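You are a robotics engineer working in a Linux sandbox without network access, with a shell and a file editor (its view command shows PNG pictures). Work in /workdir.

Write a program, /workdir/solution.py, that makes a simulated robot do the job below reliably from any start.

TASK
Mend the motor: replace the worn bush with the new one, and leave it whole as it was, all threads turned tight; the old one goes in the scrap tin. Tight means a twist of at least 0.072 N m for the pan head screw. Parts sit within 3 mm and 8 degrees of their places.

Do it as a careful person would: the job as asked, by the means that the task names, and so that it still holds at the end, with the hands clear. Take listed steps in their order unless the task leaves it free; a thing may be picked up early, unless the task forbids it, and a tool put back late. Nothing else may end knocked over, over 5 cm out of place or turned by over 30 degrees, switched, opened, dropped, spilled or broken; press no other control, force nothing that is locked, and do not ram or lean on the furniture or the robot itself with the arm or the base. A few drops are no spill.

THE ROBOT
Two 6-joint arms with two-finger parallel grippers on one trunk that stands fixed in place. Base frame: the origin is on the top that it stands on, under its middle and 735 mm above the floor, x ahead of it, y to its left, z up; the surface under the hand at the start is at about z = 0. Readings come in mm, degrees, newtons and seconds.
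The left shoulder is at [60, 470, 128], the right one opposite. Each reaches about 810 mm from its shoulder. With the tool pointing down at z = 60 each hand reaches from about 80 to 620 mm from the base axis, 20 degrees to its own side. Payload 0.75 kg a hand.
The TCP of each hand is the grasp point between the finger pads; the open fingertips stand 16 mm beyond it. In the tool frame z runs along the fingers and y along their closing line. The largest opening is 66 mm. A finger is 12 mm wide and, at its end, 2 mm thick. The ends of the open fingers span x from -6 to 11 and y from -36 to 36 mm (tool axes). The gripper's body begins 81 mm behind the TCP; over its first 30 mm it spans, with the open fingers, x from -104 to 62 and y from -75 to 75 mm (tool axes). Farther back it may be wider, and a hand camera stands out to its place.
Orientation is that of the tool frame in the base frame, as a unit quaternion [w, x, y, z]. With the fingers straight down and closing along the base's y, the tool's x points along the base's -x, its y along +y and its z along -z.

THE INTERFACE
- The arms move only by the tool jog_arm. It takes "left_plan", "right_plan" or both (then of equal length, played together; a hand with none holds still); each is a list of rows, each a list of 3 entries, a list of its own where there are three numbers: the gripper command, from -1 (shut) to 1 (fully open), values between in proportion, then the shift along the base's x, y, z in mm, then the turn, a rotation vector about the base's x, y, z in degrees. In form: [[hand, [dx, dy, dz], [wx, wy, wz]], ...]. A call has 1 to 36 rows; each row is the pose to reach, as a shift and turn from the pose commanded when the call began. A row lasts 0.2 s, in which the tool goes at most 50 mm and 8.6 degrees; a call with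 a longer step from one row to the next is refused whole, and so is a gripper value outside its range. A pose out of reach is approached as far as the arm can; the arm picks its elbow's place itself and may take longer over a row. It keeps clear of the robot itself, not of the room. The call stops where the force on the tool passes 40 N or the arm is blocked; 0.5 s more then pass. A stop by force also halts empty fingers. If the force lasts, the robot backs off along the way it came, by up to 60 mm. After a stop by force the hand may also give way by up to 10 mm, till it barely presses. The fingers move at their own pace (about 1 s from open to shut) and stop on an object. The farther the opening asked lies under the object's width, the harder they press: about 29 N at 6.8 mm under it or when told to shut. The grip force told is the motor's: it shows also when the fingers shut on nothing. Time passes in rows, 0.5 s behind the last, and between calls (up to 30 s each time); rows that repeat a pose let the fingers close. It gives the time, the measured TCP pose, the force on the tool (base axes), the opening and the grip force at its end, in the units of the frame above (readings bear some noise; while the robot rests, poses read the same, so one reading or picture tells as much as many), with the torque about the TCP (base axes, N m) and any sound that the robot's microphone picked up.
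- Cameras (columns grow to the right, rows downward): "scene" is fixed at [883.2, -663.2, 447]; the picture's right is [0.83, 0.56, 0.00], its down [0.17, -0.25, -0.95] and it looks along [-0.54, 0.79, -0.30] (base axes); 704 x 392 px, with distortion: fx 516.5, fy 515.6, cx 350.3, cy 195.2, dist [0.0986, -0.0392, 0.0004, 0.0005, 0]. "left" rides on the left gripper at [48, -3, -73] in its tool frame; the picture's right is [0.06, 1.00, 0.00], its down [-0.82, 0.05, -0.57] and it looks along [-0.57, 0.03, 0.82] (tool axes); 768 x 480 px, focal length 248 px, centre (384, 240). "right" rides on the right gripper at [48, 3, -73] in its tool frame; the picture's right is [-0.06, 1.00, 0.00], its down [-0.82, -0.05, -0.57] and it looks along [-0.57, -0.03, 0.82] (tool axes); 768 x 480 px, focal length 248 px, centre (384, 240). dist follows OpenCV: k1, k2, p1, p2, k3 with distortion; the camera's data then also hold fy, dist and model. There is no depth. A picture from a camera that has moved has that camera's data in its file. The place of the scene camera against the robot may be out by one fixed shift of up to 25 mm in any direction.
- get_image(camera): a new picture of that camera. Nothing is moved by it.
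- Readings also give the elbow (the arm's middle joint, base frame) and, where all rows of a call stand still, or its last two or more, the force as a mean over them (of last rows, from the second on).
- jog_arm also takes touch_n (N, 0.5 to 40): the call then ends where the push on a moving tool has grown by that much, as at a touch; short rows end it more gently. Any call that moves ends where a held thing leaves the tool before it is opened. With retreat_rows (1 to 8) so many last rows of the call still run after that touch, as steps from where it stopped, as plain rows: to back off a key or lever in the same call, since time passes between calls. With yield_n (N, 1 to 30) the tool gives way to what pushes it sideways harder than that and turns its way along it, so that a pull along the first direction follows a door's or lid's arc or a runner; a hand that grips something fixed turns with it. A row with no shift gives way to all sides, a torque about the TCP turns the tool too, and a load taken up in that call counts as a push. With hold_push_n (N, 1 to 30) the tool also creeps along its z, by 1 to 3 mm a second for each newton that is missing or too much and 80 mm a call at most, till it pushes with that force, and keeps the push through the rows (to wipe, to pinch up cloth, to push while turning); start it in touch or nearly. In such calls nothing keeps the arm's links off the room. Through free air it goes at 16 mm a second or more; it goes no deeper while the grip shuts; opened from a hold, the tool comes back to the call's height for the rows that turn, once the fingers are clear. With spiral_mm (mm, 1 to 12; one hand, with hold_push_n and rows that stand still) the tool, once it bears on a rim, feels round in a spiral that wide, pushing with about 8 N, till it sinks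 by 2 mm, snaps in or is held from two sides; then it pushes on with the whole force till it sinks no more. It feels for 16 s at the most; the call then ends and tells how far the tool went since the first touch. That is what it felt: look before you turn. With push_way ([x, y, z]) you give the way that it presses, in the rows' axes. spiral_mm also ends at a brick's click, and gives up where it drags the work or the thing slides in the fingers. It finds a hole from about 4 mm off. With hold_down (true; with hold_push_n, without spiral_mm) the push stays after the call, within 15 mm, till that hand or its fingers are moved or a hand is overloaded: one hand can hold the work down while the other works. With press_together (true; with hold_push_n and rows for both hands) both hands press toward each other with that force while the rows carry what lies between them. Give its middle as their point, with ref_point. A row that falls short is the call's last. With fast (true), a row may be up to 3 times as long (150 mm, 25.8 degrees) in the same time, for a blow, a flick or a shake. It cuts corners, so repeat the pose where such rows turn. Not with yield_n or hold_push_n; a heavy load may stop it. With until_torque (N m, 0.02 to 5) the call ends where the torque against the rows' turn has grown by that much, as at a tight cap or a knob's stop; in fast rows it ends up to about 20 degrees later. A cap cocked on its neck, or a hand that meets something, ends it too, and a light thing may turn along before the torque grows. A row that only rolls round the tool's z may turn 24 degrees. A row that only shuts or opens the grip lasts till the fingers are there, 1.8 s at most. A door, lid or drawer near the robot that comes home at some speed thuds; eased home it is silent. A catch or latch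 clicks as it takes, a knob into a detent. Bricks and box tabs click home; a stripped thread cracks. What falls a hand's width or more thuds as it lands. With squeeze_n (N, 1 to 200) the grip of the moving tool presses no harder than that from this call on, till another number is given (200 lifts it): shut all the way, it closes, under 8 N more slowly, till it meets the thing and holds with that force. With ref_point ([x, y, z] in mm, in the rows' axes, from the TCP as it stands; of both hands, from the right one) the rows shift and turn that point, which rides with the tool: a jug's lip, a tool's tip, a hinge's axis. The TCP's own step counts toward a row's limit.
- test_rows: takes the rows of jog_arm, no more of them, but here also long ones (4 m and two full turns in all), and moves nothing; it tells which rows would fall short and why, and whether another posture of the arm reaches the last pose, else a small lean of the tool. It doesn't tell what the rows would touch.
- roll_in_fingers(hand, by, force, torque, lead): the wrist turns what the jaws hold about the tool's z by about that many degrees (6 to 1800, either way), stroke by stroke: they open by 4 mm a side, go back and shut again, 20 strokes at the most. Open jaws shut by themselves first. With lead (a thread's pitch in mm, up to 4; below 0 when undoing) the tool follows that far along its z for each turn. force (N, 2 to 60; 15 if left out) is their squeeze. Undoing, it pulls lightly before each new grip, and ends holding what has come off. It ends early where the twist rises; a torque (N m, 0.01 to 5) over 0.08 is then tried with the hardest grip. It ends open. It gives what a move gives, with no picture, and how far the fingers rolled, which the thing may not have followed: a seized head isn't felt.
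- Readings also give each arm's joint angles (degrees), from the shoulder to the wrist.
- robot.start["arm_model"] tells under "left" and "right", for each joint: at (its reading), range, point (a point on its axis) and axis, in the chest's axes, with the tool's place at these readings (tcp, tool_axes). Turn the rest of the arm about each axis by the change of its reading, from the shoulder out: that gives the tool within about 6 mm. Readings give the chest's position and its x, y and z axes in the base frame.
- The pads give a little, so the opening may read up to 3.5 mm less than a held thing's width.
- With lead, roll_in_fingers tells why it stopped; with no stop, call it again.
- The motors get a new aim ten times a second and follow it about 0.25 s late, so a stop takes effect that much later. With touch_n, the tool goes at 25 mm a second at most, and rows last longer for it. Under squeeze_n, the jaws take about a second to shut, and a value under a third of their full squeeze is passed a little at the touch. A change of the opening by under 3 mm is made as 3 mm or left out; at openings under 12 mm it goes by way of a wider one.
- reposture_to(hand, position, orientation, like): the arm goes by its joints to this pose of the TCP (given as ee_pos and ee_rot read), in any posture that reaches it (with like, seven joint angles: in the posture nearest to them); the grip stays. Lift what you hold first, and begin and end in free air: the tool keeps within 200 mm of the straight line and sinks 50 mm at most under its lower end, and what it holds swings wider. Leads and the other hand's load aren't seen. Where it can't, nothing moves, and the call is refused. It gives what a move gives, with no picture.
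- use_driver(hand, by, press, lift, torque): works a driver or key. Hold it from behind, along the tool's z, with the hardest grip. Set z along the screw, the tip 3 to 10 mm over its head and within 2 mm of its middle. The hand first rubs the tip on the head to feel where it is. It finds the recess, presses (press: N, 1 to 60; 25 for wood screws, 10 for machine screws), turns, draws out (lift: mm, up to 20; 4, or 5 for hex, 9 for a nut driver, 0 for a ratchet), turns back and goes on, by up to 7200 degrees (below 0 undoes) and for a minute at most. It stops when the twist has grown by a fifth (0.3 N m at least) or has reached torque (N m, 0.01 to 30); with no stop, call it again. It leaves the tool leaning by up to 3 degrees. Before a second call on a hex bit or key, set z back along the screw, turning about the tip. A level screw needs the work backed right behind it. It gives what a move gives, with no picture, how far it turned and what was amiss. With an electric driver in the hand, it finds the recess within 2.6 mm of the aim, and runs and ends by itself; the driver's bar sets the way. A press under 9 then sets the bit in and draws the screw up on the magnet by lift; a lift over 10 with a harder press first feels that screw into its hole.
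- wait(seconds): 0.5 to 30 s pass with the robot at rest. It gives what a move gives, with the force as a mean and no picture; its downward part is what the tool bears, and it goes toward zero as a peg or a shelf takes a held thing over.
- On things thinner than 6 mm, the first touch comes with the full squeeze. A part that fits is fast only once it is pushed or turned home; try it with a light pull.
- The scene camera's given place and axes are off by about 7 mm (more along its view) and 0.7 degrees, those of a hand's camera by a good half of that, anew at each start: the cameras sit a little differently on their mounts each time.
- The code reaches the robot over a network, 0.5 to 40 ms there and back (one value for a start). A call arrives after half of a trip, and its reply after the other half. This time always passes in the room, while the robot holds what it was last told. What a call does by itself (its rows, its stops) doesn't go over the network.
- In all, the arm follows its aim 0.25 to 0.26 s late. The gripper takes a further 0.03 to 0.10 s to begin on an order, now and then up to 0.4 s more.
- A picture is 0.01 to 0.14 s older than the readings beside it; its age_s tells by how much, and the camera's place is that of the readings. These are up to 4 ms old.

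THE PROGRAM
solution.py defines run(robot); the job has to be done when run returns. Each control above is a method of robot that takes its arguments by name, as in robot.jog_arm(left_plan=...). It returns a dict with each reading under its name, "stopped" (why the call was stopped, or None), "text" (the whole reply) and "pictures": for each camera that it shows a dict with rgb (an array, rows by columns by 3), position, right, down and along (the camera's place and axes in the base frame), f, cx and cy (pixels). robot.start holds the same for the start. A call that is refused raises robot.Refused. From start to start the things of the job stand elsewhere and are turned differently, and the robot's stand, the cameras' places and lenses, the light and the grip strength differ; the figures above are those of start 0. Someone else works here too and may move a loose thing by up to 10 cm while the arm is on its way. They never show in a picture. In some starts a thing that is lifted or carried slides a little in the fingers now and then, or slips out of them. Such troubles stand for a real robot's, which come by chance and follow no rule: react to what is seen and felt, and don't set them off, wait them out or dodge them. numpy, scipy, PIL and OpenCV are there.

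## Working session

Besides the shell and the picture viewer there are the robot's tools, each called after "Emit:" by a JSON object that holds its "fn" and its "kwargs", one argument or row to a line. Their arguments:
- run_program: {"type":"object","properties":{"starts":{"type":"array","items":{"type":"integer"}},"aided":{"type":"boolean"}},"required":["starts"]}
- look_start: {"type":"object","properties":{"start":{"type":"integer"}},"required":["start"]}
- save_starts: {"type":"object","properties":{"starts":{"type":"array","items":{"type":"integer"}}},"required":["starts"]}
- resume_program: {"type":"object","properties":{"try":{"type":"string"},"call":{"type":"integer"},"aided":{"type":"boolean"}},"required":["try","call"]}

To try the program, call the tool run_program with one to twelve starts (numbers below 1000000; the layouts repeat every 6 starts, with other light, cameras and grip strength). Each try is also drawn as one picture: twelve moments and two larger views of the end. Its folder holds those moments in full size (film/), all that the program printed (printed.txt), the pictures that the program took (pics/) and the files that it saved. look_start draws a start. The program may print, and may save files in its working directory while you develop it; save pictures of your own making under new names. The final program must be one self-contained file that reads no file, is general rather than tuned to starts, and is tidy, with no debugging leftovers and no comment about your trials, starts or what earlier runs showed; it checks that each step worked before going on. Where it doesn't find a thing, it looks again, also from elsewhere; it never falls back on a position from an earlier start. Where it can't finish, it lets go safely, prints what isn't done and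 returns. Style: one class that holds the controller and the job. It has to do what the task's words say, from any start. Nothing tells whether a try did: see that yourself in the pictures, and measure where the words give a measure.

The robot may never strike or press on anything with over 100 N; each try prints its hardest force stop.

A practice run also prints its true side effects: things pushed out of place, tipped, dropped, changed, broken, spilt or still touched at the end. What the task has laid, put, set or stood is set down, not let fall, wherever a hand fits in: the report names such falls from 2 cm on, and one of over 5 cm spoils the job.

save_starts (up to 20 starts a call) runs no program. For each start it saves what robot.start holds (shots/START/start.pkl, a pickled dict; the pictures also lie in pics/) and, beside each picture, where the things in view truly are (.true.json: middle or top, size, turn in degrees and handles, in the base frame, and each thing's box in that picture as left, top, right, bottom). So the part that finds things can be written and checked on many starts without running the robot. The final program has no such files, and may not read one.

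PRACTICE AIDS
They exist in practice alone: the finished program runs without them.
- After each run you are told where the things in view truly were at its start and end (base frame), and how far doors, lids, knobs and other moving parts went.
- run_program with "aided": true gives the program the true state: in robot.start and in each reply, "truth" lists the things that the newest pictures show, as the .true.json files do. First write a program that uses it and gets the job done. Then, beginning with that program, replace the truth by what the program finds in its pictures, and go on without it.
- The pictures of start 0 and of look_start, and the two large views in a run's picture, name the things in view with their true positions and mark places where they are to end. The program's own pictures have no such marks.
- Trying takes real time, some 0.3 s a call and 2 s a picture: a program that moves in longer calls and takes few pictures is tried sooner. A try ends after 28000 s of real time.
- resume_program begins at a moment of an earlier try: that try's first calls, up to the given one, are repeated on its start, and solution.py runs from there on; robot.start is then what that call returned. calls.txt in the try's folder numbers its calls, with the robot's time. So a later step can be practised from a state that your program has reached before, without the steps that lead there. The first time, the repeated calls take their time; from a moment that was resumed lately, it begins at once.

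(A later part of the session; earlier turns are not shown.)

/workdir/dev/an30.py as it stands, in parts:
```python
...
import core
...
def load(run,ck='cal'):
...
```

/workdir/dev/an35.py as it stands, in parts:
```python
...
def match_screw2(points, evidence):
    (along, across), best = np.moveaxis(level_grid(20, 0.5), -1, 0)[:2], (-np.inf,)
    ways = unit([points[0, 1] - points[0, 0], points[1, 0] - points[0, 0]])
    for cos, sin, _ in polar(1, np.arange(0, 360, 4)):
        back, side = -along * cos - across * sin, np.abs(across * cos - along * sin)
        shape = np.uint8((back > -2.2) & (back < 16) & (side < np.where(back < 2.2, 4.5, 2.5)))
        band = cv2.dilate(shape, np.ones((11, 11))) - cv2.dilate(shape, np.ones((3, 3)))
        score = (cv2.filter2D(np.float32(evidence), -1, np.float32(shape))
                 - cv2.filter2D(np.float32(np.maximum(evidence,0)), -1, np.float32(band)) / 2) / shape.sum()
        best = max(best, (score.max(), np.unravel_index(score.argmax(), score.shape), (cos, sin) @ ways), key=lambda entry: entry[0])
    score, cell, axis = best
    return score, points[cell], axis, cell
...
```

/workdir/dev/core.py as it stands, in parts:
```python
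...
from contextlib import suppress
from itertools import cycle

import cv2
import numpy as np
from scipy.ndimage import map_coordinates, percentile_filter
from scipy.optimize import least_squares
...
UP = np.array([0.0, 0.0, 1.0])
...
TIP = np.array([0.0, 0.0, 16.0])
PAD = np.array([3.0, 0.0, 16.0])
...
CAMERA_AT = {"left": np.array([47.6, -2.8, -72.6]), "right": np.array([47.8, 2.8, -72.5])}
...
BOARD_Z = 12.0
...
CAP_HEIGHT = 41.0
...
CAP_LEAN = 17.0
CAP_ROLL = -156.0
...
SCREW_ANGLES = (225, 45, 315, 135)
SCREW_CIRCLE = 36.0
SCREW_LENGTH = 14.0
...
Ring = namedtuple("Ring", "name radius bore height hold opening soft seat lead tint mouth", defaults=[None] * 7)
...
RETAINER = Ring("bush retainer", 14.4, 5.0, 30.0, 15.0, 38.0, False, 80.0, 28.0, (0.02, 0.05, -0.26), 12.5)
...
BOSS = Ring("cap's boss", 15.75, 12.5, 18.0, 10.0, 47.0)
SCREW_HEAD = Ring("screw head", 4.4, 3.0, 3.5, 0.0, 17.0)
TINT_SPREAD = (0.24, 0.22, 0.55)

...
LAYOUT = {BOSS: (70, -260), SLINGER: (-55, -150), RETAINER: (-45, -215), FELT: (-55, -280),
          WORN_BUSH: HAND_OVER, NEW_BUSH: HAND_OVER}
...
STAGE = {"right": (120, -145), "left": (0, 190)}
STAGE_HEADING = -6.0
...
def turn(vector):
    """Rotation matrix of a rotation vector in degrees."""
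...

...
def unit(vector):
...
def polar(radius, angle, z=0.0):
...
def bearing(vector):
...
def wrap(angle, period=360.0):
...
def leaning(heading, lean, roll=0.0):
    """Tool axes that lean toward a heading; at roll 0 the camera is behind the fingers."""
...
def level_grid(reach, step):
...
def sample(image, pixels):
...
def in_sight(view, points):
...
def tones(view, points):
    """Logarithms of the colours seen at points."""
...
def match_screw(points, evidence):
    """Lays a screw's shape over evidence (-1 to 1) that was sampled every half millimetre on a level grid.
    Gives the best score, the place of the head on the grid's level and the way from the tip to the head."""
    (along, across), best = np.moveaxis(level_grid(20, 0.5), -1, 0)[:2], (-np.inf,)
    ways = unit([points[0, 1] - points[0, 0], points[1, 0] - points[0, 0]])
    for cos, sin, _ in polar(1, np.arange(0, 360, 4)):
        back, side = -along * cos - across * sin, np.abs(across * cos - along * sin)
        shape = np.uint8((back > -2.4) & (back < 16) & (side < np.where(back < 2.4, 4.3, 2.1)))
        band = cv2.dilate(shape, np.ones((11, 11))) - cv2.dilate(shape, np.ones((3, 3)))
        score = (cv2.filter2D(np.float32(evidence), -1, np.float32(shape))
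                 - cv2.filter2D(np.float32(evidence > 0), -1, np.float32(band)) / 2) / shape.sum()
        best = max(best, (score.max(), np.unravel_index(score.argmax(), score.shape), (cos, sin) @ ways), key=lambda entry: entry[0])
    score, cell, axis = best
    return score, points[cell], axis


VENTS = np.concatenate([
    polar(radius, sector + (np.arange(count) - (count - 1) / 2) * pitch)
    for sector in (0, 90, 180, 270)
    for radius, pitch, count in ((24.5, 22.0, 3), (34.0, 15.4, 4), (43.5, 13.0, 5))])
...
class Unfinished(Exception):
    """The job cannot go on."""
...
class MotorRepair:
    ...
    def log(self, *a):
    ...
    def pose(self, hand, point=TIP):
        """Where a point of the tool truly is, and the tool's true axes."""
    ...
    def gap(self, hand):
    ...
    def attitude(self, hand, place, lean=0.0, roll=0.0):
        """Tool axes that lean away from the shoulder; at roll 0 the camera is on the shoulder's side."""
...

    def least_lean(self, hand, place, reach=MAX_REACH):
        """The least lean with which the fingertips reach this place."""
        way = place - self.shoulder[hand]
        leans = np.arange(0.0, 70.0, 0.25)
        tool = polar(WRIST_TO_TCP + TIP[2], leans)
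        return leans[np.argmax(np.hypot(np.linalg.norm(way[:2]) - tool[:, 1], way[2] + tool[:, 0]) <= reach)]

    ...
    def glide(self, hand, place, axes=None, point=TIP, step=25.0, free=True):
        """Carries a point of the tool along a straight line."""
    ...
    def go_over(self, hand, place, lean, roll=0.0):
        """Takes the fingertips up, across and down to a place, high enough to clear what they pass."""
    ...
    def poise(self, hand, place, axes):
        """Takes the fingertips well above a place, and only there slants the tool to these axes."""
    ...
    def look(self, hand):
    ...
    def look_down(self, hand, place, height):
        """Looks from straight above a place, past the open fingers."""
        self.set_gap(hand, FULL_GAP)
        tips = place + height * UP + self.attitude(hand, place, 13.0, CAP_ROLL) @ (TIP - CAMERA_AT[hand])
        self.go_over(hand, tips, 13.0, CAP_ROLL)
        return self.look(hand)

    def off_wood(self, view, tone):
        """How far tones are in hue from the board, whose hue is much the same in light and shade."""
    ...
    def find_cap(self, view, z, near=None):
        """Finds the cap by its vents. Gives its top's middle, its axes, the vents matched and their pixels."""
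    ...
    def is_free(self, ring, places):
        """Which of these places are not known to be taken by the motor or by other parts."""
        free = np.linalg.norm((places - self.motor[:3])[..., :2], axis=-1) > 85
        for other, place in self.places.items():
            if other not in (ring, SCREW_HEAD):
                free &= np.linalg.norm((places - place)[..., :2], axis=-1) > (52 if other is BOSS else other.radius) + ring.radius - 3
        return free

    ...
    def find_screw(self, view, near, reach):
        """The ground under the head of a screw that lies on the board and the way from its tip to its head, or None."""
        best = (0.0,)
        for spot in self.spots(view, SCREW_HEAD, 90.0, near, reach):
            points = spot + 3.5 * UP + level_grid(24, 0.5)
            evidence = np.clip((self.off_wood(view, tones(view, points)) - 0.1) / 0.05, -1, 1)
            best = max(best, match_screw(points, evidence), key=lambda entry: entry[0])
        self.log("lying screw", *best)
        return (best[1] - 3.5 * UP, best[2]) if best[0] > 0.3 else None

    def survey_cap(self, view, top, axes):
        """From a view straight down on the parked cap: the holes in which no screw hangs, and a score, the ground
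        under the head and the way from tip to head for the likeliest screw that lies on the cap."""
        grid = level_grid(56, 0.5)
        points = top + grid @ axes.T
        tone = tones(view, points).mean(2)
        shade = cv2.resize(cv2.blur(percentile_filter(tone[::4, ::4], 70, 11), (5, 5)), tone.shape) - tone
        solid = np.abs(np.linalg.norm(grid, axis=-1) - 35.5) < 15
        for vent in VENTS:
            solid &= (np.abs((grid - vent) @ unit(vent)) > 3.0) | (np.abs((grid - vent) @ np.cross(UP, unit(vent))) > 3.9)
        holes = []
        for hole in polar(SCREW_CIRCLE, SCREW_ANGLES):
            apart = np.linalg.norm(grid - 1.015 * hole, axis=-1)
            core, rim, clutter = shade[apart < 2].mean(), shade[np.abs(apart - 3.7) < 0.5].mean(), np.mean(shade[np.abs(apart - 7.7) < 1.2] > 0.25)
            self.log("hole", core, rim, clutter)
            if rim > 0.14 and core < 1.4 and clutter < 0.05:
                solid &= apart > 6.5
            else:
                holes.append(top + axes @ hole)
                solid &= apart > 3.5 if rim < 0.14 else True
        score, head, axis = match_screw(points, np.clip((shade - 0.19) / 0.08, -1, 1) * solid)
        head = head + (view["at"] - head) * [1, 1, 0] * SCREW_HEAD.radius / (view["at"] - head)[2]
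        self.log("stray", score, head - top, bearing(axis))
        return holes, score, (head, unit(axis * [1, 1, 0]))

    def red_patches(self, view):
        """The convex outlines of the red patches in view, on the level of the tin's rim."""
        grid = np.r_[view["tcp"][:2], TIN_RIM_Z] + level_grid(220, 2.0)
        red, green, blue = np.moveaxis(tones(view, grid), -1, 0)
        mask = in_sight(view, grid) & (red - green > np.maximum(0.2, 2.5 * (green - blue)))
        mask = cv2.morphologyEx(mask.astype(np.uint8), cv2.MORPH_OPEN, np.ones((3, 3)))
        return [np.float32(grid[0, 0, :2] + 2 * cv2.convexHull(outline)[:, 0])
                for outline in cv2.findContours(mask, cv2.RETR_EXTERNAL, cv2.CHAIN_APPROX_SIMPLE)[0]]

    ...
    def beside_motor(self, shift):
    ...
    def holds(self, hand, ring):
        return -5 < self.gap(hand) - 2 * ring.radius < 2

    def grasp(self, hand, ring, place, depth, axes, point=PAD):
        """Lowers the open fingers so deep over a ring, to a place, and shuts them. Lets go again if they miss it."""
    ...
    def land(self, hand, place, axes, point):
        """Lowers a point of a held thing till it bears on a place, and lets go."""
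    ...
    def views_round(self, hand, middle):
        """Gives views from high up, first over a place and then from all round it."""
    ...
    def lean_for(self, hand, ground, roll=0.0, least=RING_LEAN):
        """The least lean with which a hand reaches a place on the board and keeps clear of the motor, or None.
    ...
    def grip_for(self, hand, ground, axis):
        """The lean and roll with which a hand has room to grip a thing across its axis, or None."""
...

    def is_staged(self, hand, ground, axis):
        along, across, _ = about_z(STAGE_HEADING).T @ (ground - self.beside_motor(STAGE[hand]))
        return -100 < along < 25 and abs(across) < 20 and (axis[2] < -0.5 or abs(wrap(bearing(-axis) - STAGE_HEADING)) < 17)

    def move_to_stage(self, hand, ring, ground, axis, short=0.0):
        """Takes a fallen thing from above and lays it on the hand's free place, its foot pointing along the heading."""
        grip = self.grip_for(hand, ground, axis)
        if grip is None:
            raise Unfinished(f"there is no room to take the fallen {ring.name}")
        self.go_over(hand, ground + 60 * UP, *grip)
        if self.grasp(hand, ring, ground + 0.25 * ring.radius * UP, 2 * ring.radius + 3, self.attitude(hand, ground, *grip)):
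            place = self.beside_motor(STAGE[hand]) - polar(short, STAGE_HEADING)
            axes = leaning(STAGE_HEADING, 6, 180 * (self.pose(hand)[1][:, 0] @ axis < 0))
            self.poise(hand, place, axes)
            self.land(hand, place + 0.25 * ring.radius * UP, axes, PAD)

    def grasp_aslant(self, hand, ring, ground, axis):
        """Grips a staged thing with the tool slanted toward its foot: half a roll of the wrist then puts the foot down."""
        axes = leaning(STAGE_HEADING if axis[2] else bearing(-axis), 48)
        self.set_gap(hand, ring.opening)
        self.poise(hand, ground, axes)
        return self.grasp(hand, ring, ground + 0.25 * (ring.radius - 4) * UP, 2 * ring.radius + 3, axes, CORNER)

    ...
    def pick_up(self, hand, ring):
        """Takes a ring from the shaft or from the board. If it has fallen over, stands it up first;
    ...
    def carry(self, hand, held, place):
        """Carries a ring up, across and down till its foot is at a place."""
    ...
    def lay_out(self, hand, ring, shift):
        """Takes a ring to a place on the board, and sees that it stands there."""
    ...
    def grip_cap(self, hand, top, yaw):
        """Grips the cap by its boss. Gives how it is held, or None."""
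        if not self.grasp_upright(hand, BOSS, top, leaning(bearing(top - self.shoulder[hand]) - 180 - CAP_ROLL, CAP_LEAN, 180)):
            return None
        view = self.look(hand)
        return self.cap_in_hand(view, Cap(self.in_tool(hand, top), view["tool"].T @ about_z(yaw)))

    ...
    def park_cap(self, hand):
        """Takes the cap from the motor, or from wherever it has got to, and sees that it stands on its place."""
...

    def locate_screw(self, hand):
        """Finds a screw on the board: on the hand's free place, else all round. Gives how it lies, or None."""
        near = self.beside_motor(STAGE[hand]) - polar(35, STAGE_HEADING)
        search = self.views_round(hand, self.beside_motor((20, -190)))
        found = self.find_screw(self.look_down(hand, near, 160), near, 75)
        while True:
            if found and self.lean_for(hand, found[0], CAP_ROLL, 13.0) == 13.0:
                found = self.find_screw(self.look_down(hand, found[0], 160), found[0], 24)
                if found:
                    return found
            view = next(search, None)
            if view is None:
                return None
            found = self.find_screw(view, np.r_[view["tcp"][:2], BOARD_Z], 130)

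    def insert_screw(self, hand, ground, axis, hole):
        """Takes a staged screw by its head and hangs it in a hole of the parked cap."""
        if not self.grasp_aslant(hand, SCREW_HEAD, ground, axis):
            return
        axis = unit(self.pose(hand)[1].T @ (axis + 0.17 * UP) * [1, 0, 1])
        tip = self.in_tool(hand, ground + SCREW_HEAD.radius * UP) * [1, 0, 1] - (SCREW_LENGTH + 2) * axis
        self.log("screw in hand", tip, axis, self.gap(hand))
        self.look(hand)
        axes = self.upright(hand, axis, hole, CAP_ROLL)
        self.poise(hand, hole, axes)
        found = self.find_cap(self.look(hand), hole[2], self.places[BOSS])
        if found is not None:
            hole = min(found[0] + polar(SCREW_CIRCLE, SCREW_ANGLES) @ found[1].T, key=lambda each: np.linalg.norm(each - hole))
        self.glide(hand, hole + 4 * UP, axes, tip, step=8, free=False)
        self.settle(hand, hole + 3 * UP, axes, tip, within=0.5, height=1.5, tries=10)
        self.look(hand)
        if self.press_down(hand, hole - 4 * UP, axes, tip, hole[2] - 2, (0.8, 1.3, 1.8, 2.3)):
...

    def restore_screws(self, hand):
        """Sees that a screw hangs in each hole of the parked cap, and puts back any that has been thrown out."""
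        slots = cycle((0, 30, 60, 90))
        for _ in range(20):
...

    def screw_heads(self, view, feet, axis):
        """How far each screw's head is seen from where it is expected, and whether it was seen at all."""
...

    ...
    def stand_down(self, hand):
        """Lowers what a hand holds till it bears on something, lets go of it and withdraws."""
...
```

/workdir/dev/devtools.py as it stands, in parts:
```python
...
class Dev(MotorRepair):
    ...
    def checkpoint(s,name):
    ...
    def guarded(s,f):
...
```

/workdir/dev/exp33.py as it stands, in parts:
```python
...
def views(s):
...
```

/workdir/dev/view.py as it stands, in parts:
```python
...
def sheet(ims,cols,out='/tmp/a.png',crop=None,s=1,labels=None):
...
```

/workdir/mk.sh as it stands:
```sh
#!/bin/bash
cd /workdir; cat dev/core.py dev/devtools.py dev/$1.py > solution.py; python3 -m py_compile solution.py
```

View /tmp/a.png

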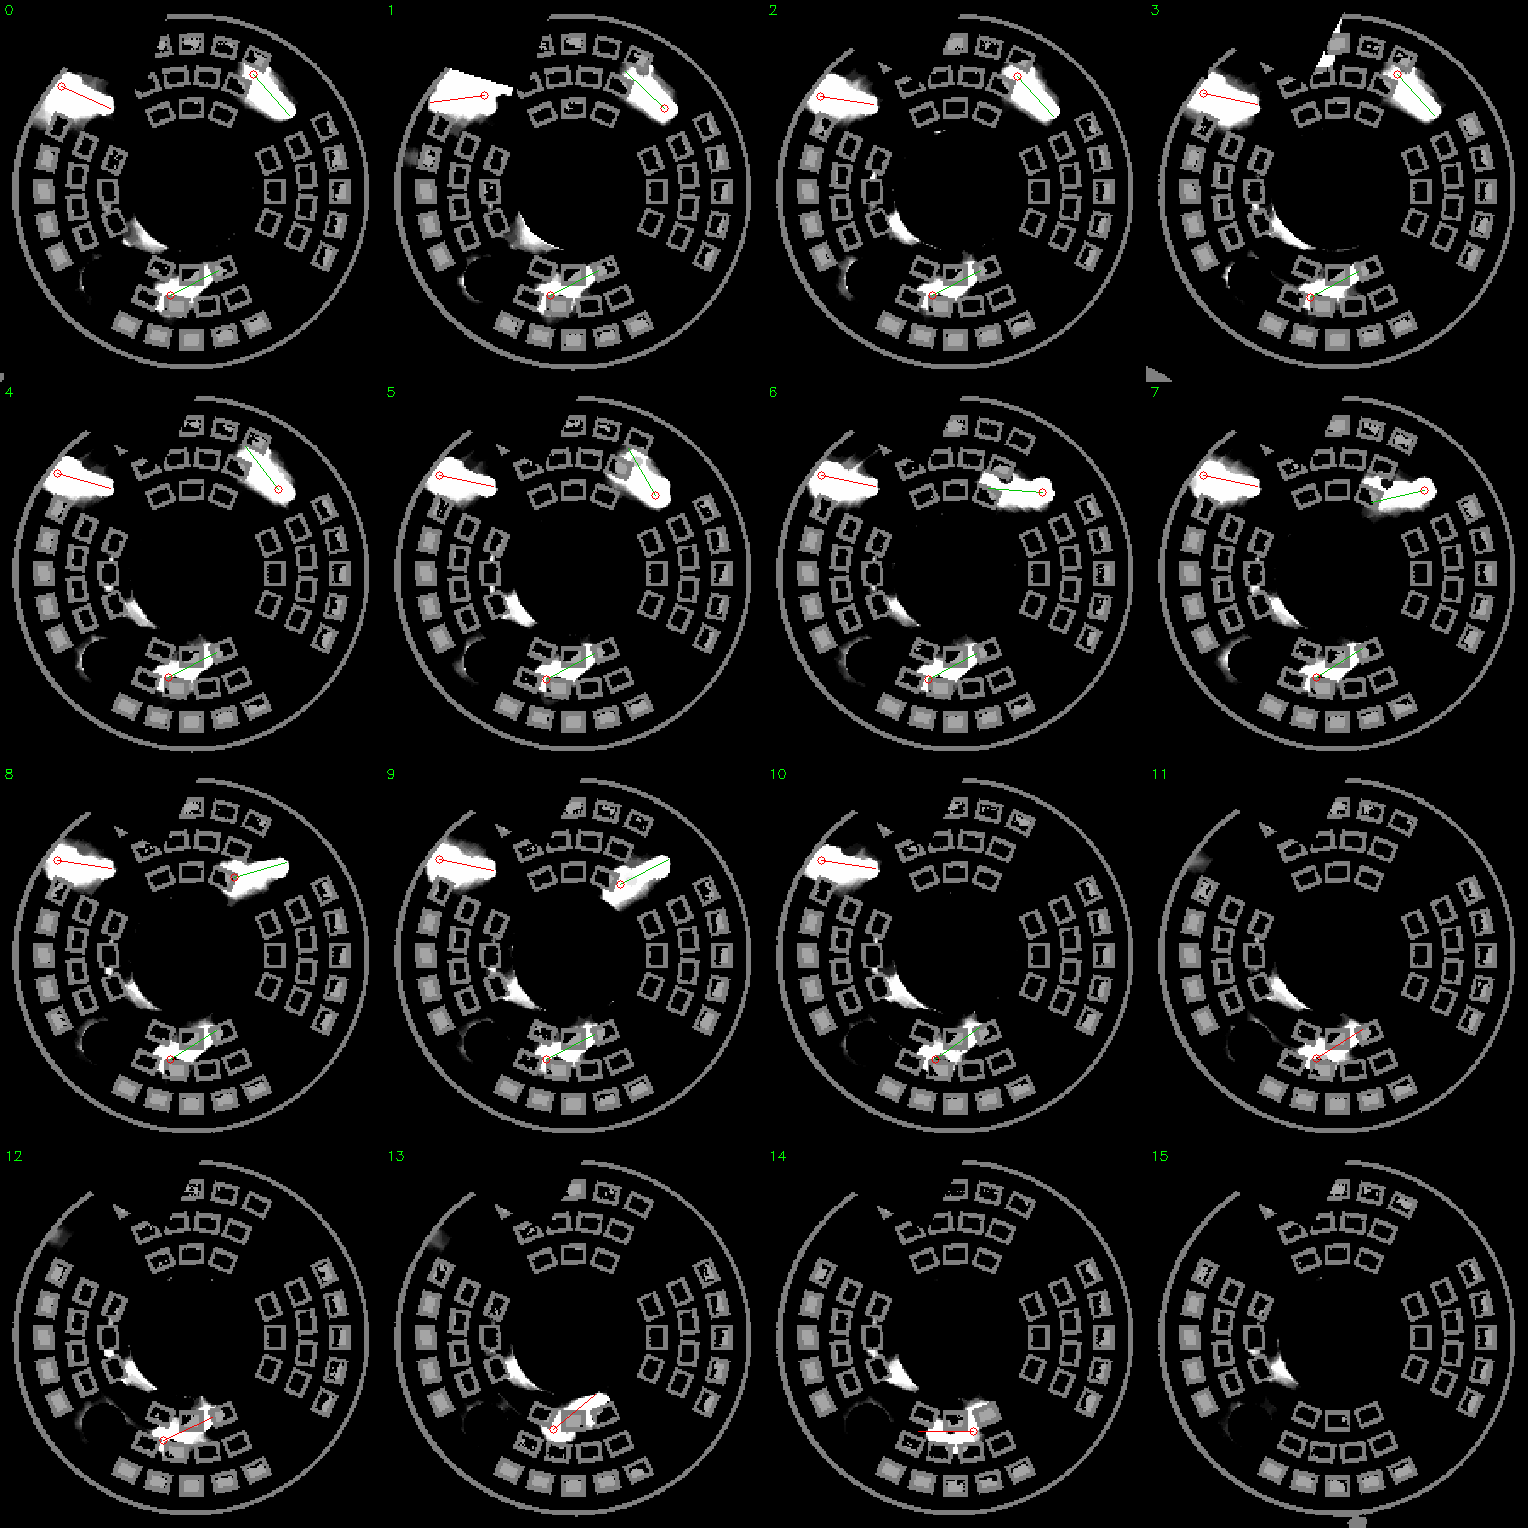

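```bash
cd /workdir; cp dev/core.py dev/core_v9a.py; python3 - <<'E'
s=open('dev/core.py').read()
def rep(a,b,n=1):
    global s
    assert s.count(a)==n,(a,s.count(a)); s=s.replace(a,b)
def between(a,b,new):
    global s
    i=s.index(a); j=s.index(b,i); s=s[:i]+new+s[j:]
rep("from itertools import cycle\n","")
rep("import map_coordinates, percentile_filter","import grey_closing, map_coordinates")
rep('SCREW_HEAD = Ring("screw head", 4.4, 3.0, 3.5, 0.0, 17.0)\n','SCREW_HEAD = Ring("screw", 4.4, 3.0, 3.5, 0.0, 17.0)\nSCREW_ENDS = Ring("screw", 9.0, 0.0, 5.0, 0.0, 26.0)\n')
rep("(back > -2.4) & (back < 16) & (side < np.where(back < 2.4, 4.3, 2.1))","(back > -2.2) & (back < 16) & (side < np.where(back < 2.2, 4.5, 2.5))")
rep("np.float32(evidence > 0), -1","np.float32(evidence.clip(0)), -1")
rep("""        tips = place + height * UP + self.attitude(hand, place, 13.0, CAP_ROLL) @ (TIP - CAMERA_AT[hand])
        self.go_over(hand, tips, 13.0, CAP_ROLL)
""","""        axes = self.facing_out(hand, place, 13.0)
        tips = place + height * UP + axes @ (TIP - CAMERA_AT[hand])
        self.go_over(hand, tips, 13.0, CAP_ROLL)
        self.glide(hand, tips, axes)
""")
rep('''    def least_lean(self''','''    def facing_out(self, hand, place, lean):
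        """Tool axes with the camera on the far side and the closing line level."""
        return leaning(bearing(place - self.shoulder[hand]) - 180 - CAP_ROLL, lean, 180)

    def least_lean(self''')
rep("leaning(bearing(top - self.shoulder[hand]) - 180 - CAP_ROLL, CAP_LEAN, 180)","self.facing_out(hand, top, CAP_LEAN)")
rep("            if other not in (ring, SCREW_HEAD):\n","            if other is not ring and other in LAYOUT:\n")
between("    def survey_cap(","    def red_patches(",'''    def survey_cap(self, view, top, axes):
        """From a view straight down on the parked cap: its empty holes, and how a screw lies on it, if one does."""
        grid = level_grid(56, 0.5)
        points, radius = top + grid @ axes.T, np.linalg.norm(grid, axis=-1)
        circles = tones(view, top + polar(np.arange(0, 56, 0.5)[:, None], np.arange(-180, 181)) @ axes.T).mean(2)
        on_circles = np.stack([np.degrees(np.arctan2(grid[..., 1], grid[..., 0])) + 180, 2 * radius], -1)
        tone = tones(view, points)
        shade = sample(grey_closing(circles, (1, 70), mode="wrap"), on_circles) - tone.mean(2)
        off_vents = np.min([np.maximum(np.abs((grid - vent) @ unit(vent)) - 2.2,
                                       np.abs((grid - vent) @ np.cross(UP, unit(vent))) - 3.0) for vent in VENTS], 0)
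        solid, holes = (off_vents > 0.8) & (radius < 51), []
        for hole in polar(SCREW_CIRCLE, SCREW_ANGLES):
            apart = np.linalg.norm(grid - 1.015 * hole, axis=-1)
            self.log("hole", shade[apart < 2].mean(), shade[np.abs(apart - 3.7) < 0.5].mean())
            if shade[np.abs(apart - 3.7) < 0.5].mean() < 0.17 * shade[apart < 2].mean():
                holes.append(top + axes @ hole)
                solid &= apart > 3.8
        evidence = (2 * grey_closing(np.clip((shade - 0.13) / 0.16, 0, 1) * solid, 6) - 1) * solid + 0.3 * (off_vents < -0.7)
        evidence[(~solid & ((shade > 1.35) | (self.off_wood(view, tone) < 0.13))) | (radius < 17)] = -1
        score, head, axis = match_screw(points, evidence)
        head = head + (view["at"] - head) * [1, 1, 0] * SCREW_HEAD.radius / (view["at"] - head)[2]
        self.log("stray", score, head - top, bearing(axis))
        return holes, (head, unit(axis * [1, 1, 0])) if score > 0.25 else None

''')
rep("        return -5 < self.gap(hand) - 2 * ring.radius < 2\n","        return (1.5 if ring is SCREW_HEAD else 2 * ring.radius - 5) < self.gap(hand) < 2 * ring.radius + 2\n")
between("    def is_staged(","    def grasp_aslant(",'''    def is_staged(self, hand, ground, axis):
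        return (np.linalg.norm(ground - self.beside_motor(STAGE[hand])) < 25
                and (axis[2] < -0.5 or abs(wrap(bearing(-axis) - STAGE_HEADING)) < 17))

    def move_to_stage(self, hand, ring, ground, axis, slant=(0, 0, 0)):
        """Takes a fallen thing from above and lays it on the hand's free place, its foot pointing along the heading."""
        grip, height = self.grip_for(hand, ground, axis), 0.25 * ring.radius * UP
        if grip is None:
            raise Unfinished(f"there is no room to take the fallen {ring.name}")
        self.go_over(hand, ground + 60 * UP, *grip)
        if self.grasp(hand, ring, ground + height, 2 * ring.radius + 3, turn(slant) @ self.attitude(hand, ground, *grip)):
            place, axes = self.beside_motor(STAGE[hand]), leaning(STAGE_HEADING, 6, 180 * (self.pose(hand)[1][:, 0] @ axis < 0))
            self.poise(hand, place, axes)
            self.land(hand, place + height, axes, PAD)

''')
between("    def locate_screw(","    def insert_screw(",'''    def sight_screw(self, hand, near, reach):
        return self.find_screw(self.look_down(hand, near, 130), near, reach)

    def search_screw(self, hand):
        for view in self.views_round(hand, self.beside_motor((20, -190))):
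            found = self.find_screw(view, np.r_[view["tcp"][:2], BOARD_Z], 130)
            if found and self.lean_for(hand, found[0], CAP_ROLL, 13.0) == 13.0:
                found = self.sight_screw(hand, found[0], 24)
                if found:
                    return found
        raise Unfinished("a screw that fell out of the cap was not found")

    def take_stray(self, hand, ground, axis):
        """Moves a screw off the cap's top, slanting clear of the boss; close beside that, it is gripped by its ends."""
        across, outward = np.cross(UP, axis), (ground - self.places[BOSS]) * [1, 1, 0]
        slant = 12 * np.cross(UP, unit(outward))
        if np.linalg.norm(outward + [10 * across, -10 * across], axis=1).min() > 24:
            self.move_to_stage(hand, SCREW_HEAD, ground - 2 * axis, axis, slant)
        else:
            self.move_to_stage(hand, SCREW_ENDS, ground - SCREW_LENGTH / 2 * axis, across, slant)

''')
between("        slots = cycle(","    def screw_heads(",'''        for _ in range(24):
            with suppress(Slipped):
                near = self.places[BOSS] + CAP_HEIGHT * UP
                view = self.look_down(hand, near, 145)
                found = self.find_cap(view, near[2], near)
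                if found is None or np.linalg.norm(found[0] - near) > 12:
                    self.park_cap(hand)
                    continue
                holes, stray = self.survey_cap(view, *found[:2])
                if not holes and not stray:
                    return
                lying = holes and self.sight_screw(hand, self.beside_motor(STAGE[hand]), 40)
                if stray and not lying:
                    self.take_stray(hand, *stray)
                    continue
                lying = lying or self.search_screw(hand)
                if self.is_staged(hand, *lying):
                    self.insert_screw(hand, *lying, holes[0])
                else:
                    self.move_to_stage(hand, SCREW_HEAD, *lying)
        raise Unfinished("a screw that fell out of the cap could not be put back")

''')
open('dev/core.py','w').write(s)
E
cat > /tmp/t.py <<'E'
import sys,time; sys.path.insert(0,'dev')
import an34
from an34 import *
import pickle
V=[dict(v,rgb=v['rgb'].astype(np.float32)) for v in views('060')]
m,_=an30.load('060_start105','parked'); m.places={BOSS:np.array([498,-311,12.])}
m.log=lambda *a: None if str(a[0]).startswith('  ') else print('   ',*[round(float(x),2) if isinstance(x,(float,np.floating)) else x for x in a])
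for k in (7,10,18,28,33):
    v=V[k]; f=m.find_cap(v,53,np.array([498,-311,53.])); t=time.time(); r=m.survey_cap(v,*f[:2]); print(k,len(r[0]),time.time()-t)
ims=[]
for k in (17,19,28,33):
    v=V[k]; print(k,[(t['centre'],t['yaw']) for t in v['truth'] if 'head' in t['name'] and 'centre' in t])
    for near in ((461,-185),(492,-190),(541,-251)):
        if in_sight(v,np.r_[near,12.]): m.find_screw(v,np.r_[near,12.],14)
    ims.append(v['rgb'].astype(np.uint8))
sheet(ims,2)
E
python3 /tmp/t.py
```

```text
    hole 0.61 0.28
    hole 1.9 0.04
    hole 0.76 0.53
    hole 0.74 0.45
    stray 0.77 [-46.    -7.31   0.03] 165.49
7 1 0.49073338508605957
    hole 0.52 0.25
    hole 1.91 0.03
    hole 0.63 0.56
    hole 0.69 0.43
    stray 0.82 [-46.    -8.54  -0.07] 169.58
10 1 0.4448227882385254
    hole 0.55 0.24
    hole 1.98 0.04
    hole 2.0 0.04
    hole 0.67 0.51
    stray 0.83 [-45.88  -6.02  -0.07] 160.5
18 2 0.4969480037689209
    hole 1.33 0.05
    hole 1.85 0.04
    hole 1.94 0.03
    hole 0.86 0.53
    stray 0.42 [17.14 21.76 -0.16] -27.35
28 3 0.4961562156677246
    hole 1.36 0.04
    hole 1.93 0.03
    hole 1.91 0.04
    hole 0.76 0.55
    stray 0.31 [-9.74 32.72 -0.38] -7.94
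33 3 0.49569129943847656
17 [([482.0, -276.0, 48.0], -2.0), ([454.0, -318.0, 56.0], 107.0), ([492.0, -190.0, 15.0], 85.0), ([507.0, -287.0, 56.0], -158.0)]
    lying screw 0.0
    lying screw 0.57 [ 524.54 -169.74   15.5 ] [-0.03 -1.    0.  ]
    lying screw 0.0
19 [([461.0, -185.0, 15.0], 113.0), ([492.0, -190.0, 15.0], 85.0), ([506.0, -288.0, 56.0], -159.0)]
    lying screw 0.68 [ 488.33 -163.8    15.5 ] [-0.99  0.14  0.  ]
    lying screw 0.74 [ 515.2  -162.57   15.5 ] [-1.  0.  0.]
    lying screw 0.0
28 [([487.0, -275.0, 48.0], -7.0), ([462.0, -185.0, 15.0], 113.0), ([493.0, -190.0, 15.0], 85.0), ([513.0, -289.0, 56.0], 30.0)]
    lying screw 0.68 [ 465.15 -181.92   15.5 ] [-0.94  0.34  0.  ]
    lying screw 0.52 [ 496.37 -186.87   15.5 ] [-0.98  0.21  0.  ]
    lying screw 0.0
33 [([487.0, -277.0, 48.0], -8.0), ([462.0, -185.0, 15.0], 113.0), ([493.0, -190.0, 15.0], 85.0), ([541.0, -251.0, 15.0], -46.0)]
    lying screw 0.7 [ 465.81 -181.92   15.5 ] [-0.96  0.28  0.  ]
    lying screw 0.53 [ 497.14 -186.47   15.5 ] [-0.98  0.21  0.  ]
    lying screw 0.0
```

View /tmp/a.png

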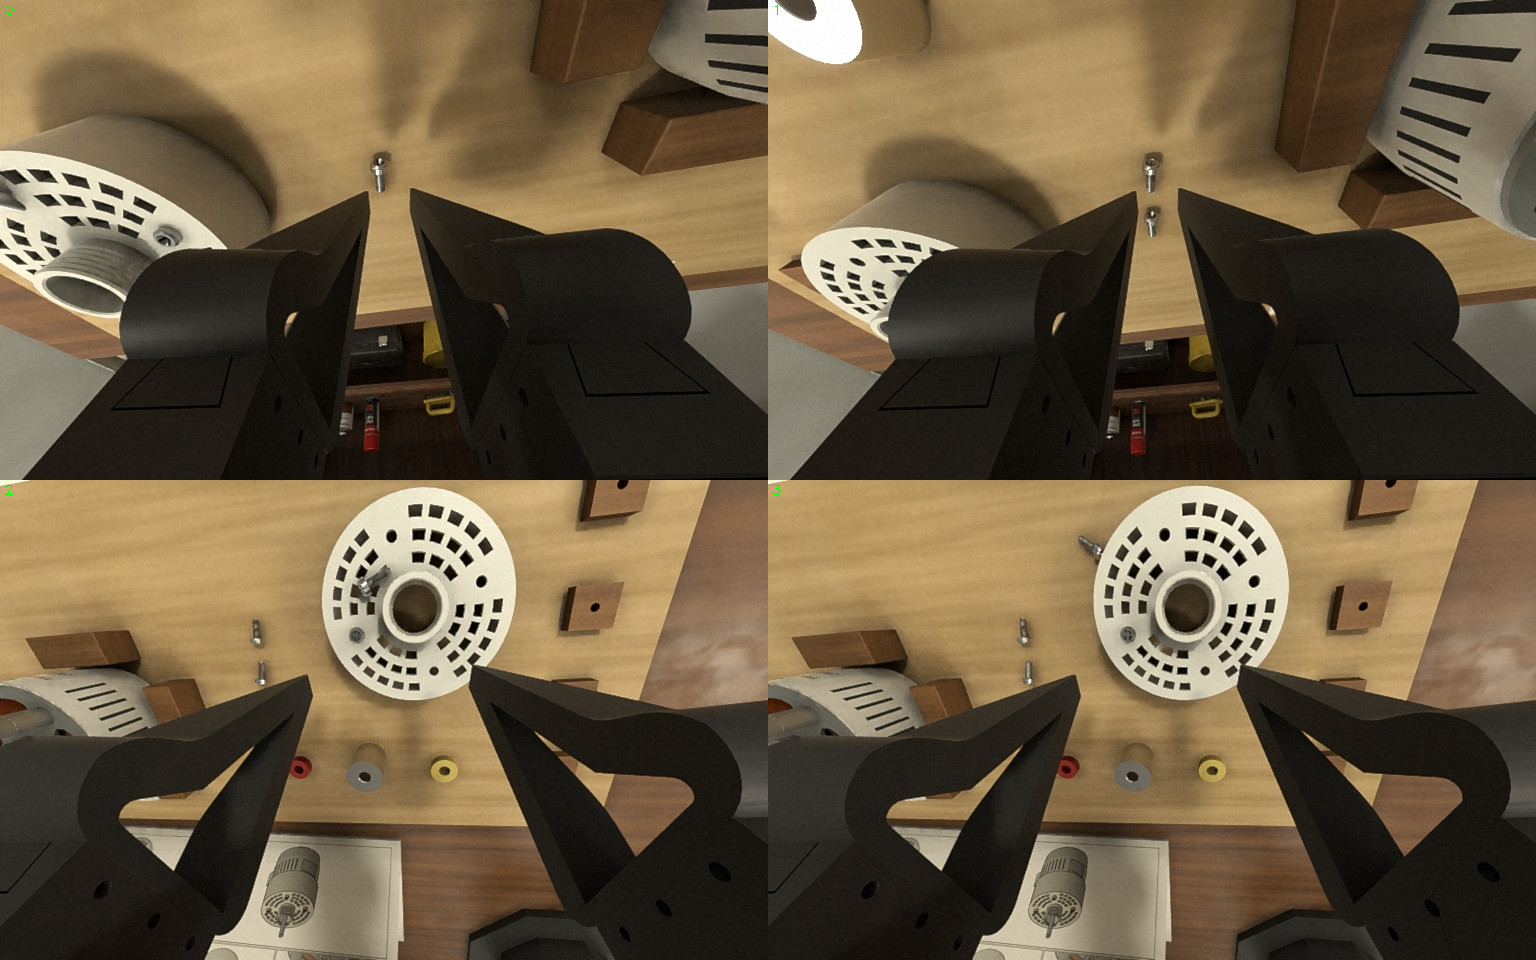

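```bash
cd /workdir; python3 - <<'E'
s=open('dev/core.py').read()
def rep(a,b,n=1):
    global s
    assert s.count(a)==n,(a,s.count(a)); s=s.replace(a,b)
rep("""        solid, holes = (off_vents > 0.8) & (radius < 51), []
""","""        solid, holes, in_holes = (off_vents > 0.8) & (radius < 51), [], np.zeros_like(radius)
""")
rep("""            self.log("hole", shade""","""            in_holes += apart < 5.5
            self.log("hole", shade""")
rep("match_screw(points, evidence)\n        head = head","match_screw(points, evidence - 0.6 * in_holes)\n        head = head")
rep("""            best = max(best, match_screw(points, evidence), key""","""            evidence[np.linalg.norm(points - spot, axis=-1) > 15] = -1
            best = max(best, match_screw(points, evidence), key""")
open('dev/core.py','w').write(s)
E
sed -i 's/for k in (7,10,18,28,33)/for k in (7,10,13,18,24,28,31,33)/' /tmp/t.py; python3 /tmp/t.py | grep -v hole
cat > dev/exp34.py <<'E'
def T(s,*n):
    return [(t['name'][-8:],t['centre'],t['yaw'],t['tilt']) for t in s.robot.truth or [] if any(k in t['name'] for k in n) and 'centre' in t]
class D2(Dev):
    def let_go(s,hand,gap=None):
        r=s.load[hand]; super().let_go(hand,gap)
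        if r: s.look(hand); s.log('LEFT',r.name,T(s,r.name.split()[-1].replace('screw','head')))
def trial(s,name,f):
    s.log('=====',name)
    try: f()
    except Exception:
        s.log(traceback.format_exc()[-700:]); s.stand_down('right'); s.stand_down('left')
    s.checkpoint(name)
def topple(s,ring,place,heading,hand='right'):
    held=s.pick_up(hand,ring); s.carry(hand,held,place+25*UP)
    ax=leaning(heading,-32 if ring.height>10 else 10); s.glide(hand,place+(ring.radius+14)*UP,ax,held.foot); s.let_go(hand)
def go(s):
    s.places[BOSS]=np.r_[s.parked_cap[:2],12]; s.wood={'left':np.array([0.21,0.05,-0.26]),'right':np.array([0.23,0.06,-0.29])}
    trial(s,'screws',lambda:s.restore_screws('right'))
    s.look_down('right',s.places[BOSS]+41*UP,145); s.log('TRUTH',T(s,'head','cap'))
    trial(s,'ret',lambda:(topple(s,RETAINER,np.array([420,-190,12.]),20),s.lay_out('right',RETAINER,LAYOUT[RETAINER])))
def run(robot):
    s=D2(robot,'/workdir/runs/057_start105/ck_way.pkl'); s.guarded(lambda: go(s))
E
./mk.sh exp34
```

```text
    stray 0.58 [-46.21  -6.66   0.03] 161.49
7 1 0.5422658920288086
    stray 0.61 [-46.65  -7.67  -0.08] 165.58
10 1 0.5414645671844482
    stray 0.61 [-46.66  -7.48  -0.05] 165.32
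13 1 0.5421295166015625
    stray 0.64 [-46.74  -5.57  -0.07] 160.5
18 2 0.5264146327972412
    stray 0.48 [ 7.79 26.21 -0.32] 112.19
24 3 0.5440173149108887
    stray 0.42 [17.14 21.76 -0.16] -27.35
28 3 0.5434627532958984
    stray 0.2 [-34.47 -32.33   0.26] 40.53
31 3 0.5126082897186279
    stray 0.23 [-33.86 -31.38   0.21] 8.06
33 3 0.530651330947876
17 [([482.0, -276.0, 48.0], -2.0), ([454.0, -318.0, 56.0], 107.0), ([492.0, -190.0, 15.0], 85.0), ([507.0, -287.0, 56.0], -158.0)]
    lying screw 0.0
    lying screw 0.42 [ 496.04 -186.74   15.5 ] [-1.  0.  0.]
    lying screw 0.0
19 [([461.0, -185.0, 15.0], 113.0), ([492.0, -190.0, 15.0], 85.0), ([506.0, -288.0, 56.0], -159.0)]
    lying screw 0.47 [ 464.83 -180.8    15.5 ] [-0.98  0.21  0.  ]
    lying screw 0.48 [ 496.2  -186.57   15.5 ] [-1.  0.  0.]
    lying screw 0.0
28 [([487.0, -275.0, 48.0], -7.0), ([462.0, -185.0, 15.0], 113.0), ([493.0, -190.0, 15.0], 85.0), ([513.0, -289.0, 56.0], 30.0)]
    lying screw 0.68 [ 465.15 -181.92   15.5 ] [-0.94  0.34  0.  ]
    lying screw 0.52 [ 496.37 -186.87   15.5 ] [-0.98  0.21  0.  ]
    lying screw 0.0
33 [([487.0, -277.0, 48.0], -8.0), ([462.0, -185.0, 15.0], 113.0), ([493.0, -190.0, 15.0], 85.0), ([541.0, -251.0, 15.0], -46.0)]
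    lying screw 0.7 [ 465.81 -181.92   15.5 ] [-0.96  0.28  0.  ]
    lying screw 0.53 [ 497.14 -186.47   15.5 ] [-0.98  0.21  0.  ]
    lying screw 0.0
```

Emit:
{"fn": "resume_program", "kwargs": {
  "try": "057_start105",
  "call": 628,
  "aided": true
}}

```text
start 105: the program ran to its end; ended at 1818 s after 499 calls; force stops 0; side effects: none; picture: runs/061_start105/film.png
truly, at the start (base frame, mm): new bush middle [480.0, 100.0, 22.0], turned 90.0 degrees; vented end cap middle [430.0, -50.0, 104.0], turned 90.0 degrees; pan head screw middle [405.0, -75.0, 110.0], turned 90.0 degrees; pan head screw middle [455.0, -75.0, 110.0], turned 90.0 degrees; pan head screw middle [455.0, -24.0, 110.0], turned 90.0 degrees; scrap tin top [390.0, 250.0, 16.0], turned 90.0 degrees; motor leaflet middle [180.0, -73.0, 133.0], turned 88.0 degrees; customer motor middle [415.0, -50.0, 87.0], turned 90.0 degrees; scrap tin middle [390.0, 250.0, 23.0], turned 90.0 degrees; motor service board middle [460.0, -50.0, 19.0], turned 90.0 degrees; service screwdriver middle [560.0, 240.0, 27.0], turned -90.0 degrees
truly, at the end (base frame, mm): new bush middle [480.0, 100.0, 22.0], turned 90.0 degrees; oil felt ring middle [369.0, -330.0, 16.0], turned 69.0 degrees; oil slinger middle [372.0, -199.0, 16.0], turned 75.0 degrees; vented end cap middle [496.0, -310.0, 42.0], turned 62.0 degrees; bush retainer middle [380.0, -264.0, 27.0], turned 31.0 degrees; pan head screw middle [485.0, -276.0, 48.0], turned -7.0 degrees; worn bush middle [337.0, 46.0, 22.0], turned 102.0 degrees; scrap tin top [390.0, 250.0, 16.0], turned 90.0 degrees; customer motor middle [414.0, -49.0, 87.0], turned 91.0 degrees; motor service board middle [460.0, -50.0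, 19.0], turned 90.0 degrees; scrap tin middle [390.0, 250.0, 23.0], turned 90.0 degrees; motor leaflet middle [180.0, -73.0, 133.0], turned 88.0 degrees; service screwdriver middle [560.0, 240.0, 27.0], turned -90.0 degrees
```

```bash
cd /workdir; ./L 240 | grep -v "hole\|settled\|brought" | head -150
```

```text
[628 1140s] ===== screws
[634 1149s] stray 0.58 [-45.12 -14.5    0.01] 174.94
[641 1157s] lying screw 0.0
[654 1180s] set down screw [-1.64 -0.92  2.16] [-4.1, -1.8, 7.3]
[658 1182s] LEFT screw [('ad screw', [453.0, -246.0, 48.0], 8.0, 0), ('ad screw', [552.0, -199.0, 15.0], 88.0, 80), ('ad screw', [480.0, -254.0, 56.0], -149.0, 80)]
[665 1195s] stray 0.45 [  7.23 -37.87   0.53] -141.68
[672 1203s] lying screw 0.47 [ 555.71 -193.48   15.5 ] [-0.98  0.21  0.  ]
[688 1227s] UNSETTLED 8 [-0.83 -0.31 -1.2   0.32  0.37  0.59]
[689 1228s] screw in hand [-1.46  0.   27.03] [ 0.53 -0.   -0.85] 7.8
[704 1247s] pressing 0.8 [ 1.37 -0.23 -2.02] [0.1, -0.9, 2.7] 7.8
[705 1248s] pressing 0.8 [ 1.98  0.65 -1.03] [0.1, -0.7, 4.1] 7.8
[709 1252s] LEFT screw [('ad screw', [453.0, -247.0, 48.0], 8.0, 0), ('ad screw', [439.0, -294.0, 48.0], -65.0, 0), ('ad screw', [483.0, -314.0, 56.0], 82.0, 80), ('ad screw', [480.0, -254.0, 56.0], -149.0, 80)]
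[714 1256s] stray 0.45 [  6.84 -37.72   0.41] -145.58
[721 1264s] lying screw 0.0
[735 1286s] set down screw [ 1.02 -0.27  0.28] [-1.3, -0.8, 6.3]
[739 1290s] LEFT screw [('ad screw', [453.0, -247.0, 48.0], 8.0, 0), ('ad screw', [554.0, -198.0, 15.0], 50.0, 80), ('ad screw', [480.0, -254.0, 56.0], -149.0, 80)]
[746 1302s] stray 0.43 [ 3.53 30.57 -0.29] 130.35
[753 1310s] lying screw 0.55 [ 557.74 -194.06   15.5 ] [-1.  0.  0.]
[769 1334s] UNSETTLED 8 [ -4.57  -2.54 -16.05   0.44   2.52  -0.38]
[770 1335s] GRASP MISSED screw 0.0
[779 1349s] stray 0.53 [30.53 36.39 -0.25] 68.91
[786 1357s] lying screw 0.52 [ 557.65 -189.68   15.5 ] [-1.   -0.07  0.  ]
[802 1380s] UNSETTLED 8 [-2.25  1.79 -1.11 -0.12 -0.18  1.06]
[803 1381s] screw in hand [-0.16  0.   25.88] [ 0.53 -0.   -0.85] 7.8
[824 1406s] pressing 0.8 [2.3  0.98 1.54] [0.7, 0.9, 5.2] 7.8
[825 1409s] pressing 1.3 [2.67 0.44 0.81] [2.9, 0.9, 4.5] 7.8
[826 1412s] pressing 1.8 [2.25 0.17 0.66] [4.7, 1.4, 1.5] 7.8
[827 1414s] pressing 2.3 [ 1.95  0.41 -0.13] [4.4, 1.2, 1.5] 7.8
[828 1416s] pressing 0.8 [2.84 0.65 4.37] [-2.1, -2.1, 9.7] 7.8
[829 1418s] pressing 1.3 [4.28 0.5  3.78] [0.2, -0.1, 12.5] 7.8
[834 1424s] LEFT screw [('ad screw', [446.0, -256.0, 48.0], 2.0, 0), ('ad screw', [494.0, -270.0, 48.0], -137.0, 0), ('ad screw', [486.0, -251.0, 56.0], -5.0, 80)]
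[853 1442s] cap in hand [ 0.18 -1.45 -0.14] [-0.65 -0.24  0.57] 27
[857 1450s] set down cap's boss [-0.2  -0.69  0.24] [-1.3, -0.6, 5.6]
[861 1453s] LEFT cap's boss []
[872 1462s] stray 0.45 [30.69 36.91 -0.15] 53.63
[879 1470s] lying screw 0.0
[893 1495s] set down screw [-0.29  1.05 -0.83] [-1.0, -1.4, 5.8]
[897 1498s] LEFT screw [('ad screw', [484.0, -278.0, 48.0], -5.0, 0), ('ad screw', [530.0, -299.0, 48.0], -144.0, 0), ('ad screw', [549.0, -195.0, 15.0], 120.0, 80)]
[904 1506s] stray 0.02 [-10.08  33.29  -0.44] 37.6
[911 1513s] lying screw 0.53 [ 551.95 -191.2    15.5 ] [-1.  0.  0.]
[927 1537s] UNSETTLED 8 [-1.61 -0.26 -1.77 -0.22  0.46  0.45]
[928 1538s] screw in hand [-1.42  0.   26.8 ] [ 0.53 -0.   -0.85] 7.8
[941 1556s] pressing 0.8 [ 0.2  -0.   -1.24] [1.4, -0.8, 1.6] 7.8
[942 1557s] pressing 0.8 [ 1.58  0.5  -0.5 ] [-0.8, 0.9, 2.4] 7.8
[946 1560s] LEFT screw [('ad screw', [485.0, -276.0, 48.0], -7.0, 0), ('ad screw', [462.0, -320.0, 48.0], -68.0, 0), ('ad screw', [531.0, -298.0, 48.0], -145.0, 0), ('ad screw', [506.0, -343.0, 48.0], -24.0, 0)]
[953 1567s] stray 0.01 [-9.91 32.58 -0.44] -7.48
[953 1567s] CHECKPOINT screws call 953
[958 1571s] TRUTH [(' end cap', [496.0, -310.0, 42.0], 62.0, 0), ('ad screw', [485.0, -276.0, 48.0], -7.0, 0), ('ad screw', [462.0, -320.0, 48.0], -68.0, 0), ('ad screw', [531.0, -298.0, 48.0], -145.0, 0), ('ad screw', [506.0, -343.0, 48.0]
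[958 1571s] ===== ret
[964 1582s] ring bush retainer [ 392.03 -263.92   12.  ] 0.52 0.95 [0.01 0.01] -0.32 0.96
[970 1587s] took bush retainer [ 7.7  -0.   30.64] [ 7.2  -0.15 30.8 ] 0.85 27.9 33.7
[978 1600s] LEFT bush retainer [('retainer', [434.0, -182.0, 27.0], 110.0, 90)]
[982 1604s] fallen bush retainer 0.56 [ 444.71 -178.79   12.  ] [ 0.96  0.29 -0.  ]
[995 1627s] set down bush retainer [ 0.49  1.19 -0.46] [0.0, 0.2, 4.2]
[999 1630s] LEFT bush retainer [('retainer', [549.0, -195.0, 27.0], -97.0, 90)]
[1005 1641s] fallen bush retainer 0.52 [ 559.68 -191.47   12.  ] [-0.99  0.14  0.  ]
[1019 1660s] STOP stopped in row 5 (right hand): the held thing left the tool; the commanded pose is now the measured one
[1020 1661s] SLIPPED bush retainer [ 566.62 -195.37  140.07] 0.0
[1024 1664s] LEFT bush retainer [('retainer', [536.0, -196.0, 27.0], -35.0, 180)]
[1030 1672s] ring bush retainer [ 545.94 -192.41   12.  ] 0.43 0.73 [ 0.01 -0.02] -0.48 1.0
[1030 1672s] fallen bush retainer 0.51 [ 546.6  -192.94   12.  ] [-0. -0. -1.]
[1048 1702s] set down bush retainer [ 1.17 -0.56  1.9 ] [-3.2, 0.0, 6.1]
[1052 1705s] LEFT bush retainer [('retainer', [544.0, -201.0, 27.0], 83.0, 90)]
[1058 1716s] fallen bush retainer 0.54 [ 554.3  -197.13   12.  ] [ 1.   -0.09 -0.  ]
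[1073 1742s] set down bush retainer [1.37 0.81 1.02] [1.2, 1.7, 6.0]
[1077 1745s] LEFT bush retainer [('retainer', [548.0, -196.0, 26.0], -97.0, 90)]
[1083 1755s] fallen bush retainer 0.53 [ 558.83 -191.97   12.  ] [-1.    0.07  0.  ]
[1099 1783s] set down bush retainer [ 0.55 -0.47  2.  ] [-2.8, -1.8, 8.1]
[1103 1786s] LEFT bush retainer [('retainer', [545.0, -197.0, 27.0], 29.0, 0)]
[1109 1797s] ring bush retainer [ 555.18 -193.53   12.  ] 0.51 0.93 [ 0.01 -0.01] -0.44 1.0
[1115 1803s] took bush retainer [ 7.88 -0.   29.56] [ 7.43 -0.05 29.7 ] 0.82 27.5 33.2
[1119 1812s] set down bush retainer [-0.13  0.55  0.72] [-4.5, -3.0, 13.4]
[1123 1815s] LEFT bush retainer [('retainer', [380.0, -264.0, 27.0], 31.0, 0)]
[1127 1818s] ring bush retainer [ 392.51 -261.77   12.  ] 0.51 0.93 [0.02 0.03] -0.33 1.0
[1127 1818s] CHECKPOINT ret call 1127
[1127 1818s] real 532.5
```

```bash
cd /workdir
cp dev/core.py dev/core_v9b.py; python3 dev/an30.py 061_start105 755 771 | cut -c1-250; python3 dev/an30.py 061_start105 674 689 | cut -c1-250
```

```text
Traceback (most recent call last):
  File "/workdir/dev/an30.py", line 19, in <module>
    m,rec=load(sys.argv[1]); a,b=int(sys.argv[2]),int(sys.argv[3])
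          ~~~~^^^^^^^^^^^^^
  File "/workdir/dev/an30.py", line 14, in load
    st=U(open(f'runs/{run}/ck_{ck}.pkl','rb')).load(); m.__dict__.update(st)
         ~~~~^^^^^^^^^^^^^^^^^^^^^^^^^^^^^^^^
FileNotFoundError: [Errno 2] No such file or directory: 'runs/061_start105/ck_cal.pkl'
Traceback (most recent call last):
  File "/workdir/dev/an30.py", line 19, in <module>
    m,rec=load(sys.argv[1]); a,b=int(sys.argv[2]),int(sys.argv[3])
          ~~~~^^^^^^^^^^^^^
  File "/workdir/dev/an30.py", line 14, in load
    st=U(open(f'runs/{run}/ck_{ck}.pkl','rb')).load(); m.__dict__.update(st)
         ~~~~^^^^^^^^^^^^^^^^^^^^^^^^^^^^^^^^
FileNotFoundError: [Errno 2] No such file or directory: 'runs/061_start105/ck_cal.pkl'
```

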